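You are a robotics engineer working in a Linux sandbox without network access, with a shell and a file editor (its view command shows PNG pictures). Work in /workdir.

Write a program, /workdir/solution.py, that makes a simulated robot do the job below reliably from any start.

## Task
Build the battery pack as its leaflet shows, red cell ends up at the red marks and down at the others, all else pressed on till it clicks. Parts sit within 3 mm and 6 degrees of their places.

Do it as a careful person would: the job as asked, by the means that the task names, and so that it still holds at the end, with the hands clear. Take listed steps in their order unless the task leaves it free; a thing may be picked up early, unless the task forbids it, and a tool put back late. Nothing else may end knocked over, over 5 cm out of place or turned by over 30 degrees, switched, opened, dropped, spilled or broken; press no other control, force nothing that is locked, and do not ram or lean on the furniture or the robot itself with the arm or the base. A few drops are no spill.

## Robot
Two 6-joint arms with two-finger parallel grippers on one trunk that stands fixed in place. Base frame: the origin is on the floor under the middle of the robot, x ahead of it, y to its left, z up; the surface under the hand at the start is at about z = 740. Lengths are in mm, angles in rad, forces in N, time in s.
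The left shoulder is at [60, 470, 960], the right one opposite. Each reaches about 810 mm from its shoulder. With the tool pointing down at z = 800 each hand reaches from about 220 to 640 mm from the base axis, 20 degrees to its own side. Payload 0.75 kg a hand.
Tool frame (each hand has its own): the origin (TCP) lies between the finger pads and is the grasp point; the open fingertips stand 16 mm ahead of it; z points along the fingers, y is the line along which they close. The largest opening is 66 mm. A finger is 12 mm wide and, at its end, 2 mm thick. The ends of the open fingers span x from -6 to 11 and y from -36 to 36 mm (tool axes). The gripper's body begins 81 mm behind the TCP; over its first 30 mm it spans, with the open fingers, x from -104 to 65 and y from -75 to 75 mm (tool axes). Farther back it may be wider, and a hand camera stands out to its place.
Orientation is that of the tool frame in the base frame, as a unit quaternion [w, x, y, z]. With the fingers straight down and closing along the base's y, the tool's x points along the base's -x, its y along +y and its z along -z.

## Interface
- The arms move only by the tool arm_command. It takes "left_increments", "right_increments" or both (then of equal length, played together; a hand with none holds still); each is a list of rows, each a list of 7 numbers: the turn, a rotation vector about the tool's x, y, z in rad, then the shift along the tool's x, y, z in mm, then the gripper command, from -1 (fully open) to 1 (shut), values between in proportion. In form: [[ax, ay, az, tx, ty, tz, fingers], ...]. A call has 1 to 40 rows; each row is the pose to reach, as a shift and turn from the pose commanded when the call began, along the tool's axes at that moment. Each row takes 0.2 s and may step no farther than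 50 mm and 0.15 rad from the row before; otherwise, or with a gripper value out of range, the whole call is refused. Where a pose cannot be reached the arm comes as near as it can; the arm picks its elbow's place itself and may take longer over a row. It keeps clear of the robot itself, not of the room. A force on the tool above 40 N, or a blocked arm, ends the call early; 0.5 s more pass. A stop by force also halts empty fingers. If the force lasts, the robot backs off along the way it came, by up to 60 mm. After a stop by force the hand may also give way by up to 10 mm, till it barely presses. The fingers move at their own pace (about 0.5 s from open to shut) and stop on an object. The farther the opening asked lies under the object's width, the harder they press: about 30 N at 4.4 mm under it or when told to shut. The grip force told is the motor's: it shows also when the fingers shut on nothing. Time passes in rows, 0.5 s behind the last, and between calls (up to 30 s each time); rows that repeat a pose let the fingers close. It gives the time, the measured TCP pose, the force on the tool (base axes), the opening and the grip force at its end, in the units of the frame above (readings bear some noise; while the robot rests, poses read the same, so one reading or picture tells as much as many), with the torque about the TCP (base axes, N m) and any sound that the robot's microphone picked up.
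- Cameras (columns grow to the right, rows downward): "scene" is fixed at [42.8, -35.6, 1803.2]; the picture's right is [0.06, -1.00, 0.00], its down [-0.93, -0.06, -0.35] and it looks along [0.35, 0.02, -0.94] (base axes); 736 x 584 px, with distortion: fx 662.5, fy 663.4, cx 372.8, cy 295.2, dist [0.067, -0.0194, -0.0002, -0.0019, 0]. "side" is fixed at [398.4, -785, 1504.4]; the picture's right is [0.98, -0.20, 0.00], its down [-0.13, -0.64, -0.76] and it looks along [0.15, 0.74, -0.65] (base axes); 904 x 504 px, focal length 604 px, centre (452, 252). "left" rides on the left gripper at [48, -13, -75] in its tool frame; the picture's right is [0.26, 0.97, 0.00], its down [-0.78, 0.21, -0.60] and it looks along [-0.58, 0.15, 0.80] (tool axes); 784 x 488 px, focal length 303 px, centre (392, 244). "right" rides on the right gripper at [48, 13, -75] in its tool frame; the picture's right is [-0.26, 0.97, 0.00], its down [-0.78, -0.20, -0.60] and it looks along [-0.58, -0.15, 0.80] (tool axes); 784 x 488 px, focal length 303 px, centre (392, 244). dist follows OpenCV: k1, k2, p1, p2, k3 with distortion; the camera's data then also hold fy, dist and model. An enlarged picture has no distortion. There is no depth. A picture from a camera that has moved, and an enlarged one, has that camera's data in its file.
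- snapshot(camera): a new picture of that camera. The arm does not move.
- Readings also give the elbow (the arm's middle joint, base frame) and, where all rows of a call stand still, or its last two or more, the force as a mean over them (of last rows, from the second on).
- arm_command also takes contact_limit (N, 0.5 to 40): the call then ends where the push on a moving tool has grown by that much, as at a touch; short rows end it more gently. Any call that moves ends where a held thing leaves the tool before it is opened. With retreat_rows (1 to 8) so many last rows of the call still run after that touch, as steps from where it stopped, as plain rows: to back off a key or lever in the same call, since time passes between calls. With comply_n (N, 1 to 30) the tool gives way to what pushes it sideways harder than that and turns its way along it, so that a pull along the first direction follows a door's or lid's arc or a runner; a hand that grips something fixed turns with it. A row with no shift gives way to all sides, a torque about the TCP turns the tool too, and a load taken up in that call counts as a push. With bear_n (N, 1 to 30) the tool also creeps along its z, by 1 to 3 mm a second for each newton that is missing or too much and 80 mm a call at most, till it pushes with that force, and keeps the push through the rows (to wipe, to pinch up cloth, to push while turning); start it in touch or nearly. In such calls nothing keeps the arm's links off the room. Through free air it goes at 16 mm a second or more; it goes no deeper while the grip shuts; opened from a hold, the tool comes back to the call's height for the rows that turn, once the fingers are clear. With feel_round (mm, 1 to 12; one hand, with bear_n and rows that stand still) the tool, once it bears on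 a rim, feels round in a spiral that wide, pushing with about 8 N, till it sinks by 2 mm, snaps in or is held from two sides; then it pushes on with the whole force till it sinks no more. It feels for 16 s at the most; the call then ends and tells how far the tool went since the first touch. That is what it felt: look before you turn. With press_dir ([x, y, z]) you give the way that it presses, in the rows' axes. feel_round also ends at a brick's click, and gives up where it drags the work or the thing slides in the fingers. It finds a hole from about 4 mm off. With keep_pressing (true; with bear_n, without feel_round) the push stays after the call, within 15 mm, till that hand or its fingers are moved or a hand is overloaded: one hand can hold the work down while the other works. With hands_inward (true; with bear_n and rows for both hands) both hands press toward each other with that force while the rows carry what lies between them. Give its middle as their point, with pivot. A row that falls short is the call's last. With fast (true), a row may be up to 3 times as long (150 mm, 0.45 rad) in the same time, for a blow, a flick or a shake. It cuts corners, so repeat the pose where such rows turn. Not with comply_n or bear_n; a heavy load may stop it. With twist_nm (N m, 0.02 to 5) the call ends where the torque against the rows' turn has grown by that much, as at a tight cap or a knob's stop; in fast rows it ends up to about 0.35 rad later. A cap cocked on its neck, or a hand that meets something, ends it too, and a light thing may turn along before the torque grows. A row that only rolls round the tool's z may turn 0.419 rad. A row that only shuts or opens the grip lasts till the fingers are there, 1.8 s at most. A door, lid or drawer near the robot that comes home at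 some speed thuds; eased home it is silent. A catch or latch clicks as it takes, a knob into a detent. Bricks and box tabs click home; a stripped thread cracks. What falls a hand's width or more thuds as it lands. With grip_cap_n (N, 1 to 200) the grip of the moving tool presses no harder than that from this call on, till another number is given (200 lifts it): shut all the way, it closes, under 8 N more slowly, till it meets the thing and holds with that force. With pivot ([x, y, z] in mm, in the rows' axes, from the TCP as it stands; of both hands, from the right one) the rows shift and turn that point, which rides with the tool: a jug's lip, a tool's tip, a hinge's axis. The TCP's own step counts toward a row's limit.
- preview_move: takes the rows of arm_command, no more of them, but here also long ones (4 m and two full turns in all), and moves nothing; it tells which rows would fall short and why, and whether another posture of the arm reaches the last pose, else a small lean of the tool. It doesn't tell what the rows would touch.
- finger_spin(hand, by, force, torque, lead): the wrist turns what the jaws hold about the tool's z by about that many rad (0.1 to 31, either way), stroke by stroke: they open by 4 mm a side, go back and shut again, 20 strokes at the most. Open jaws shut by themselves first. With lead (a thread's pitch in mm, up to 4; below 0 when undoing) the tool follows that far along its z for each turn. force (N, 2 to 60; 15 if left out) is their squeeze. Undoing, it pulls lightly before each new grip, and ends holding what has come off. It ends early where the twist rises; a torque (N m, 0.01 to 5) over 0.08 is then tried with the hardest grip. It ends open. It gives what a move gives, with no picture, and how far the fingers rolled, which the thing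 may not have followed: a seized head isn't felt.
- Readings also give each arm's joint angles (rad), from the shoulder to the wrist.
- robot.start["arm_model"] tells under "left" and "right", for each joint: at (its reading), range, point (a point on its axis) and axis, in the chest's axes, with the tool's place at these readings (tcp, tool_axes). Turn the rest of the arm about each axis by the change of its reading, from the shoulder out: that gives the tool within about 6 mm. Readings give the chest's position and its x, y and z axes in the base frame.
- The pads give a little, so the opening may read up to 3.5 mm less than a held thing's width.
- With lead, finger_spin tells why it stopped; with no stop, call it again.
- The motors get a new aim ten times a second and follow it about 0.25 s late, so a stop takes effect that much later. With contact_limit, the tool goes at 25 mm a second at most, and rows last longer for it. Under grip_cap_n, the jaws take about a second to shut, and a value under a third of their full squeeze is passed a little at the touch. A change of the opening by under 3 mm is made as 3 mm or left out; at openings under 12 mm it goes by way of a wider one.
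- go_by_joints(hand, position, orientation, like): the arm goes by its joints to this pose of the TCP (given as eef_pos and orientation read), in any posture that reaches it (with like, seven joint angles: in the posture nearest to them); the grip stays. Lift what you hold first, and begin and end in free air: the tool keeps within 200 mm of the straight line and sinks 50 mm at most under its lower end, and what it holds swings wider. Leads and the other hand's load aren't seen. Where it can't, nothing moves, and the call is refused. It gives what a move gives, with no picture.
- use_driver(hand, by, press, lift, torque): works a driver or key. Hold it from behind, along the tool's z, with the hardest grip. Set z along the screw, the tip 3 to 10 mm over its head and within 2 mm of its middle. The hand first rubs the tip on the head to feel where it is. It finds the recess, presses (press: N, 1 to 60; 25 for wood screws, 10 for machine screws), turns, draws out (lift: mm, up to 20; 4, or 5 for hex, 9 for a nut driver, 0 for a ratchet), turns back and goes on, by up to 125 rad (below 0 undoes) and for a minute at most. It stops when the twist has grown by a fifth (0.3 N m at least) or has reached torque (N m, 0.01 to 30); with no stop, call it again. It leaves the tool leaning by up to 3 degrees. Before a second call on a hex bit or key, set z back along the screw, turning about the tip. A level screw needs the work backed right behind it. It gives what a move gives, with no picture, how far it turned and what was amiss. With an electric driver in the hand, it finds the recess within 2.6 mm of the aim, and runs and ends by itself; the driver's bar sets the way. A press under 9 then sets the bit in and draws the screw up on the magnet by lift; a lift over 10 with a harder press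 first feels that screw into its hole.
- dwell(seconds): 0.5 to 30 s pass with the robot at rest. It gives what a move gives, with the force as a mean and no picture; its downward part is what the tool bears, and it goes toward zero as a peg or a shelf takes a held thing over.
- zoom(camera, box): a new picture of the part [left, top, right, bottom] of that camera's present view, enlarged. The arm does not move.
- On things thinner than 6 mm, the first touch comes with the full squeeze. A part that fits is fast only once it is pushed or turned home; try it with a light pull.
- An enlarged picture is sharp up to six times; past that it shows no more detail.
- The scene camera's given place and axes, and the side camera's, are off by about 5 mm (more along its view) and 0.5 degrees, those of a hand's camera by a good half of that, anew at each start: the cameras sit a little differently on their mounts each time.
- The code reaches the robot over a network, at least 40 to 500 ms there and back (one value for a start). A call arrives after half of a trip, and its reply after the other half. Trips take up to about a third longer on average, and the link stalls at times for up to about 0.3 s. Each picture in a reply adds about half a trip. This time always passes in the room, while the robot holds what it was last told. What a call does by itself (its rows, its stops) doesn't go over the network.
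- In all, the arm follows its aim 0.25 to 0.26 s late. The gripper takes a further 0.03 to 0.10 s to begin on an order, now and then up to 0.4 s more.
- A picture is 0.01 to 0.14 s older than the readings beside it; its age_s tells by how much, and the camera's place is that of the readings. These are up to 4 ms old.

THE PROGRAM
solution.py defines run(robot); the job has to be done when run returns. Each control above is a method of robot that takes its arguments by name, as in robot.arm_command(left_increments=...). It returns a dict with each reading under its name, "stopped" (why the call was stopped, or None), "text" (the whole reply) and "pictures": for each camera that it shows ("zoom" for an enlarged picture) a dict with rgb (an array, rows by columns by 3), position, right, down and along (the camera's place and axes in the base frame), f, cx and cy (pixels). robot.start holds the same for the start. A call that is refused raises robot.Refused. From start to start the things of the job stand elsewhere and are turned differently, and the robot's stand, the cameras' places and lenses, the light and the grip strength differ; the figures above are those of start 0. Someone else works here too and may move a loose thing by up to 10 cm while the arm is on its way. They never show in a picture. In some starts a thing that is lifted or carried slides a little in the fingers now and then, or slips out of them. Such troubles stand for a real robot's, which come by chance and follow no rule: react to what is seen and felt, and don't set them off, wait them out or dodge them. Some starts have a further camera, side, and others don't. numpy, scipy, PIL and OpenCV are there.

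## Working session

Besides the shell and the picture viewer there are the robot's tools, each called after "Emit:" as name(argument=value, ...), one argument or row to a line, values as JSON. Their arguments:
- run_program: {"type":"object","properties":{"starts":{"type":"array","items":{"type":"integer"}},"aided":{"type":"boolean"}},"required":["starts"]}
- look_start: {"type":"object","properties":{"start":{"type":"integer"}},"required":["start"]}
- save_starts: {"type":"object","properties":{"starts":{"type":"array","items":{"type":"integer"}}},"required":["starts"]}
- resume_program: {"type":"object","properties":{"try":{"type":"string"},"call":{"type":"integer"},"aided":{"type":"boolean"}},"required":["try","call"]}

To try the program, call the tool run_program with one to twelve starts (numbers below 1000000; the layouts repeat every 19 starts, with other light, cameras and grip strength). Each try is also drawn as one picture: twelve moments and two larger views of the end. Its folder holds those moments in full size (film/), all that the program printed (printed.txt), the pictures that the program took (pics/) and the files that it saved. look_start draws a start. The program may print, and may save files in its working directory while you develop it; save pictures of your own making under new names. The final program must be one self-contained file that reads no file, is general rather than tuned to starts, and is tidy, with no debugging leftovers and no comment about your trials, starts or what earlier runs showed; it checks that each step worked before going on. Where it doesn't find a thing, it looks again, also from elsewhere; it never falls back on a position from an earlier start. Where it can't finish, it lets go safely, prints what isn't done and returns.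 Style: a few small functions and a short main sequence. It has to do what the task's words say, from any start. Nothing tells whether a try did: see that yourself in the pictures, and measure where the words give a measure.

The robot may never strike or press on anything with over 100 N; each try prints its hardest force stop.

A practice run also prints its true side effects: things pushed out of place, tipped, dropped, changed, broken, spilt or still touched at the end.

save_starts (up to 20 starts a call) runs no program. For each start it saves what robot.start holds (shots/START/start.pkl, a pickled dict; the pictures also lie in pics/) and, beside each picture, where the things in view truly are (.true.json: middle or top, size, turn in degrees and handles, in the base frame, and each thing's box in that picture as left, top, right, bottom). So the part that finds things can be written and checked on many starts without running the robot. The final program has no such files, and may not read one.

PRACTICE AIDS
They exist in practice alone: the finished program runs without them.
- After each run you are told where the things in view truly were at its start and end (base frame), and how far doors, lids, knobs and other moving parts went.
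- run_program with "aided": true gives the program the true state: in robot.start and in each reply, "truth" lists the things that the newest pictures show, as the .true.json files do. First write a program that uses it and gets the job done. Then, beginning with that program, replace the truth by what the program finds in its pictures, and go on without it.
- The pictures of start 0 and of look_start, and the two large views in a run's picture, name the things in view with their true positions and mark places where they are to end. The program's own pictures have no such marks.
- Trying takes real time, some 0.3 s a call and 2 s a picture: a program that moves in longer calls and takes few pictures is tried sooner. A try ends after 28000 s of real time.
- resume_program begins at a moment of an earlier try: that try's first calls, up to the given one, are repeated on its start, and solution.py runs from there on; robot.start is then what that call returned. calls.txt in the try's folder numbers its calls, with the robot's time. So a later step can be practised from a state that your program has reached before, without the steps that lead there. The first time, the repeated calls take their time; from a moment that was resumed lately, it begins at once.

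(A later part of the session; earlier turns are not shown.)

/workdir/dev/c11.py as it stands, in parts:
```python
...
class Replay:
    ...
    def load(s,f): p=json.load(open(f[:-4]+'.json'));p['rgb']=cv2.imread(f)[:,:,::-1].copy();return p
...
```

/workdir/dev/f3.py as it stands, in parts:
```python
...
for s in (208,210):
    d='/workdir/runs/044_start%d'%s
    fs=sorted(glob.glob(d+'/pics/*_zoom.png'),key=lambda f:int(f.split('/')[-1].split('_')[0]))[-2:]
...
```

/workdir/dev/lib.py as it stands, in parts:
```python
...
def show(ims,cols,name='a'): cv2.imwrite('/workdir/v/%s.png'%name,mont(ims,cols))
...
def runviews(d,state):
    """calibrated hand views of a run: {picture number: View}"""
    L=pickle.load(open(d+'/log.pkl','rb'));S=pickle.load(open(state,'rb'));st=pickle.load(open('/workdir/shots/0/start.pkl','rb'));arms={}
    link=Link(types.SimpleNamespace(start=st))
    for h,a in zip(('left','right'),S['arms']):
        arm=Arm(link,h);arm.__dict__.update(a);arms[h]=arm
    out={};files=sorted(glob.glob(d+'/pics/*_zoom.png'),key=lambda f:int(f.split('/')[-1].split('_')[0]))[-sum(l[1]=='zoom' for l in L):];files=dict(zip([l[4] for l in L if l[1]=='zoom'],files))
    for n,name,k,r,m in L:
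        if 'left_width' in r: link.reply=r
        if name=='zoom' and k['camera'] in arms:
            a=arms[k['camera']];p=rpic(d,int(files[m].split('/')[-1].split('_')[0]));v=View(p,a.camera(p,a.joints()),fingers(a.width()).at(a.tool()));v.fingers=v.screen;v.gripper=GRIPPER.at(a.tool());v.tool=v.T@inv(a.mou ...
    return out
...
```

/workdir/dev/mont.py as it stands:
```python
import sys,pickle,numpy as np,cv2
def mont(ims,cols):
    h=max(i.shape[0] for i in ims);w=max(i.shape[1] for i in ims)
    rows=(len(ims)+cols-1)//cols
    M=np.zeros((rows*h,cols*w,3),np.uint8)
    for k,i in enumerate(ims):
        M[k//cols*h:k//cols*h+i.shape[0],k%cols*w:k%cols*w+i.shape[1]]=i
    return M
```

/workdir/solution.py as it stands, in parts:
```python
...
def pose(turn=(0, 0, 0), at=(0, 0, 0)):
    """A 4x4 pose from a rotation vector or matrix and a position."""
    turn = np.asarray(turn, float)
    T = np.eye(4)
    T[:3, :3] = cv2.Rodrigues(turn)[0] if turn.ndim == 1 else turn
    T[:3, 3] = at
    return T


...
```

View /workdir/v/a.png

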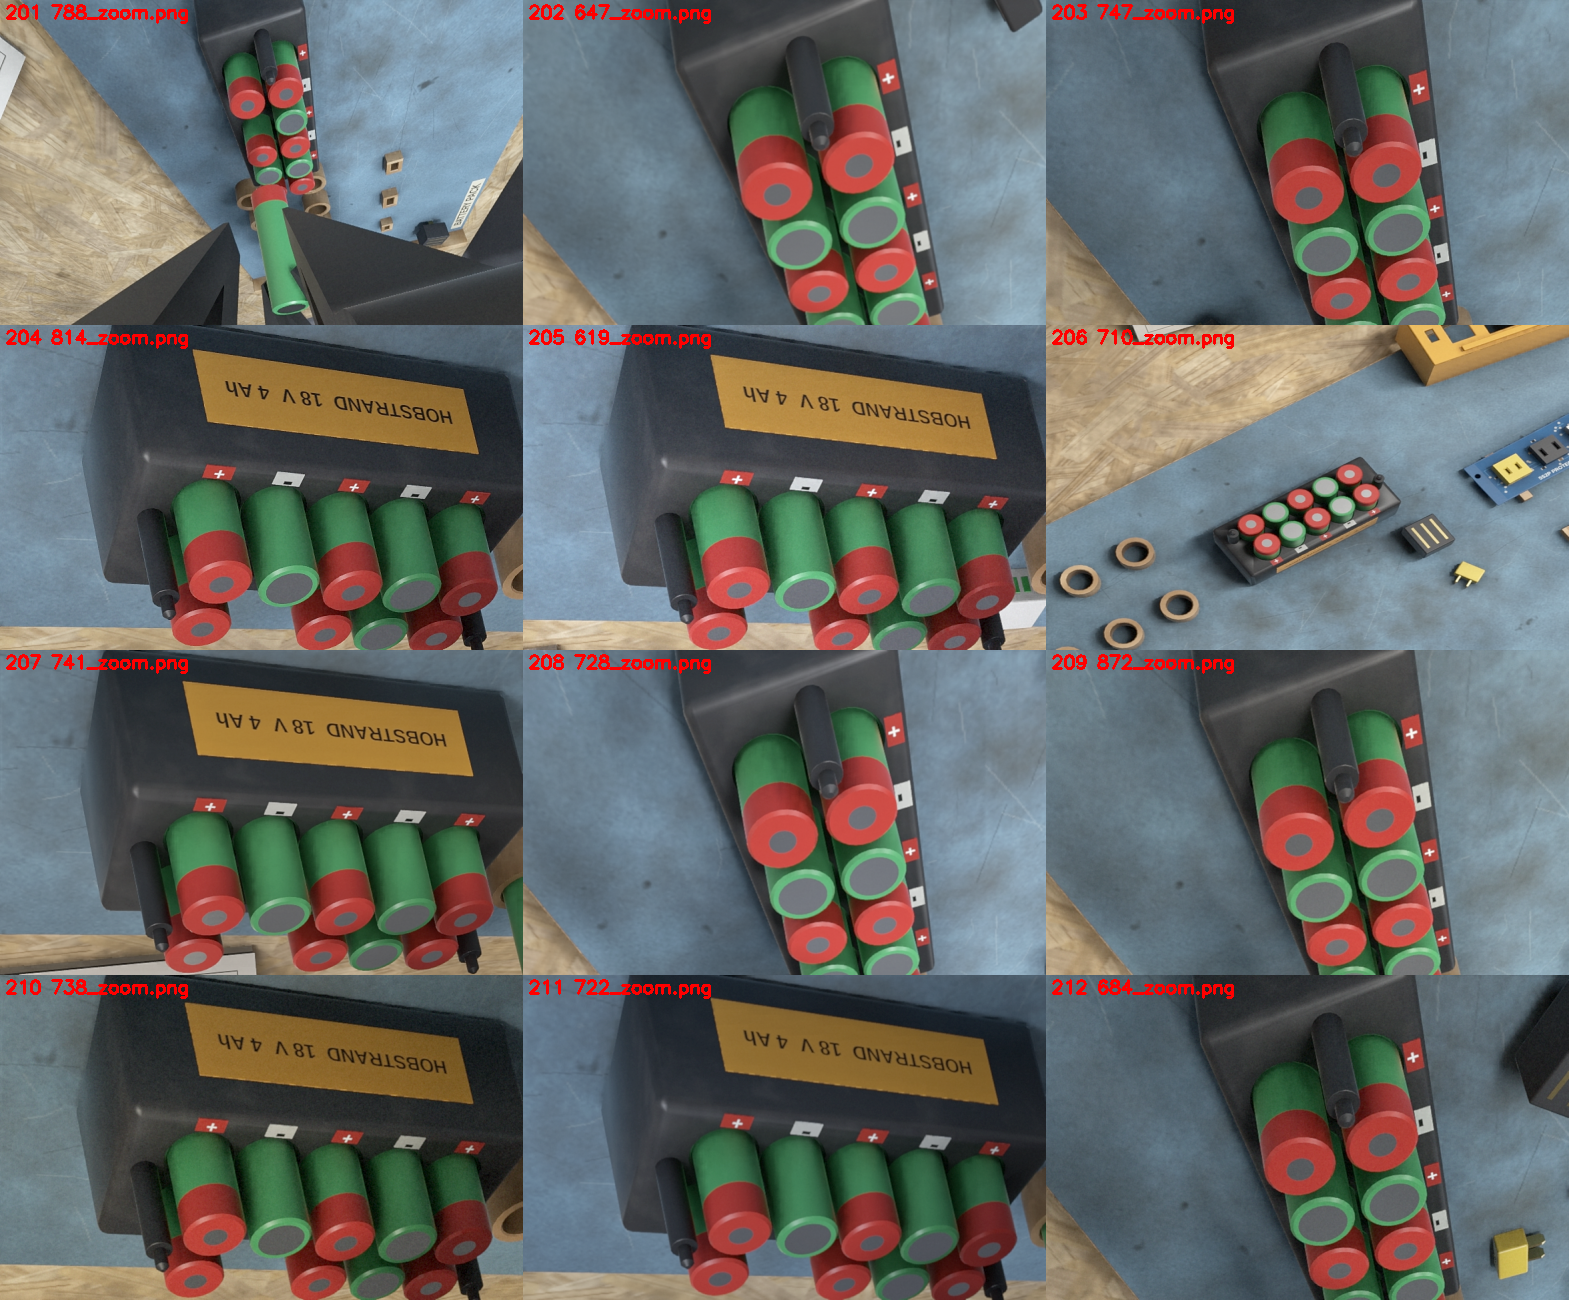

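```bash
cd /workdir/dev; cat > f5.py <<'E'
from lib import *
import json
ims=[]
for s in (202,204,205,206,208,212):
    d='/workdir/runs/044_start%d'%s
    fs=sorted(glob.glob(d+'/pics/*_zoom.png'),key=lambda f:int(f.split('/')[-1].split('_')[0]))
    hi=[json.load(open(f[:-4]+'.json'))['position'][2]>1350 for f in fs]
    begins=[i for i in range(1,len(fs)) if hi[i] and not hi[i-1]]
    print(s,[fs[i].split('/')[-1] for i in begins])
    i=begins[-1]
    for f in fs[i-4:i]:
        im=cv2.resize(cv2.imread(f),(392,244),interpolation=cv2.INTER_AREA);im=(255*(im/255)**.75).astype(np.uint8)
        cv2.putText(im,'%d %s'%(s,f.split('/')[-1][:-9]),(5,18),0,.6,(0,0,255),2);ims.append(im)
show(ims,4)
E
timeout 300 python f5.py; cd ..; grep -n -B8 -A2 -E "is gone|not between the fingers|not in the fingers" solution.py
```

```text
202 ['101_zoom.png', '805_zoom.png']
204 ['091_zoom.png', '1096_zoom.png']
205 ['095_zoom.png', '1127_zoom.png']
206 ['096_zoom.png', '705_zoom.png']
208 ['101_zoom.png', '151_zoom.png']
212 ['094_zoom.png', '355_zoom.png']
1551-        plan, turn, view = self.approach(choose)
1552-        arm, thing, kind, ceiling = plan.arm, plan.thing, plan.thing.kind, self.room().ceiling
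1553-        arm.opening = min(plan.width + 2 * PLAY, 66)
1554-        arm.move(overhead(thing.T @ turn @ plan.grip, kind, plan.grip, ceiling - 20))
1555-        arm.lower(thing.T @ turn @ plan.grip, stop=28)
1556-        near = arm.look(thing.middle(), norm(kind.size) / 2 + 12)
1557-        near.screen += self.surroundings(thing)
1558-        if refine([near], kind.shape, thing.T, thing.T, spread(3, 3))[1] < .35:
1559:            raise self.doubt(thing, "is gone")
1560-        thing.T = refine([view, near], kind.shape, thing.T, thing.T, spread(3, 3))[0]
1561-        self.failed.append(thing.T @ turn @ plan.grip)
1562-        if arm.lower(self.failed[-1], tolerance=1.5) > 3:
1563-            raise Setback(f"the fingers do not get down to the {kind.name}")
1564-        arm.grip(8 if kind.small and not plan.final else 200)
1565-        if arm.width() < 3:
1566:            raise self.doubt(thing, "is not between the fingers")
1567-        plan.grip, self.carried, thing.perched = kind.squared(inv(thing.T @ turn) @ arm.tool()), plan, False
1568-        arm.load = kind.shape.at(inv(plan.grip))
1569-        arm.rise(overhead(arm.tool(), kind, plan.grip, ceiling)[2, 3] - arm.tool()[2, 3])
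1570-        self.check_hold(plan)
1571-        self.failed.pop()
1572-        return plan
1573-
1574-    def check_hold(self, plan):
1575-        if plan.arm.width() < 3:
1576-            self.carried, plan.arm.load = None, NOTHING
1577:            raise Setback(f"the {plan.thing.kind.name} is not in the fingers")
1578-        plan.thing.T = plan.arm.tool() @ inv(plan.grip)
1579-
```

View /workdir/v/a.png

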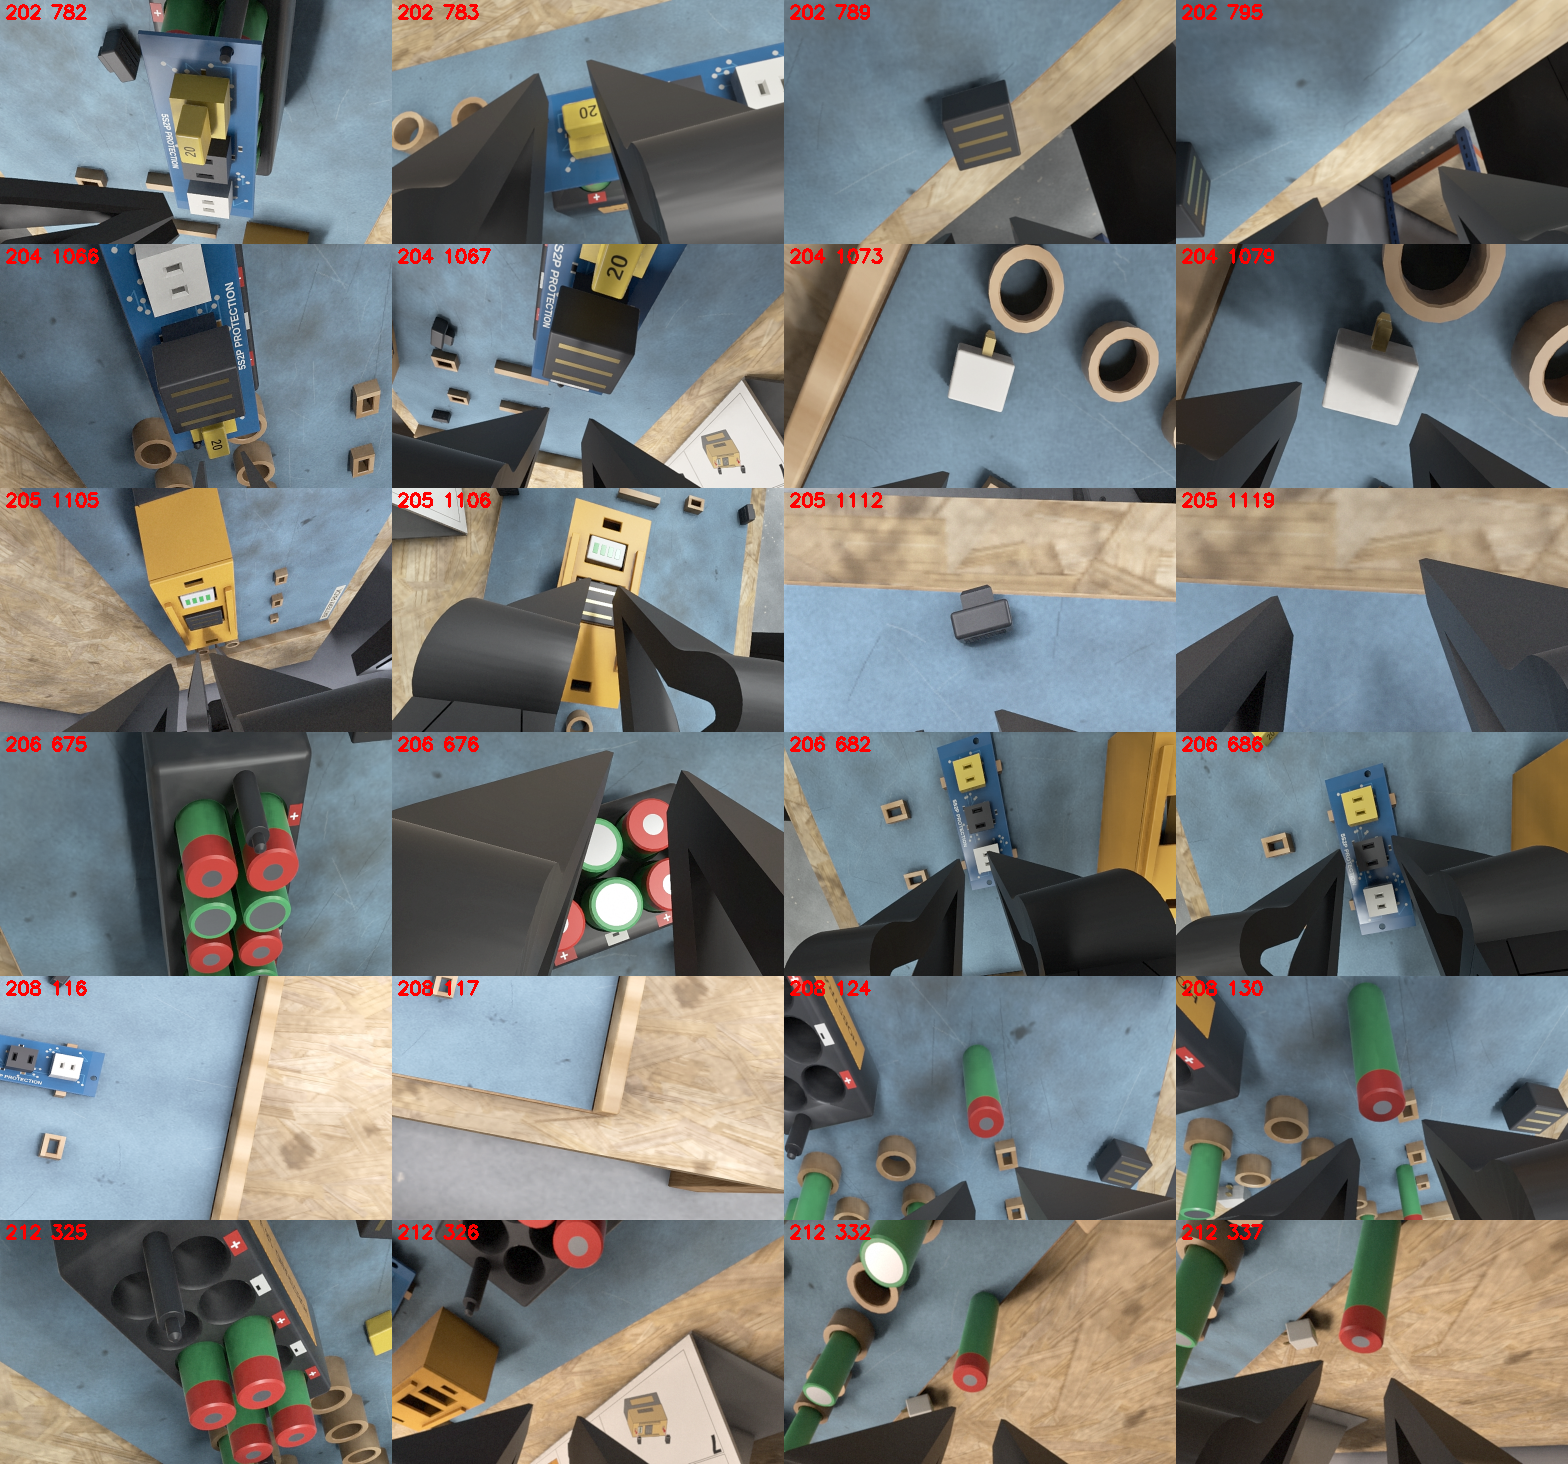

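```bash
cd /workdir; cmp solution.py dev/solution_044.py && python -m py_compile solution.py && echo "final file unchanged since the run"; grep -n -E "^(import|from) " solution.py
```

```text
final file unchanged since the run
8:import copy
9:import functools
10:import itertools
12:import cv2
13:import numpy as np
14:from scipy.linalg import block_diag
15:from scipy.optimize import least_squares, lsq_linear
16:from scipy.spatial import cKDTree
17:from scipy.spatial.transform import Rotation
```

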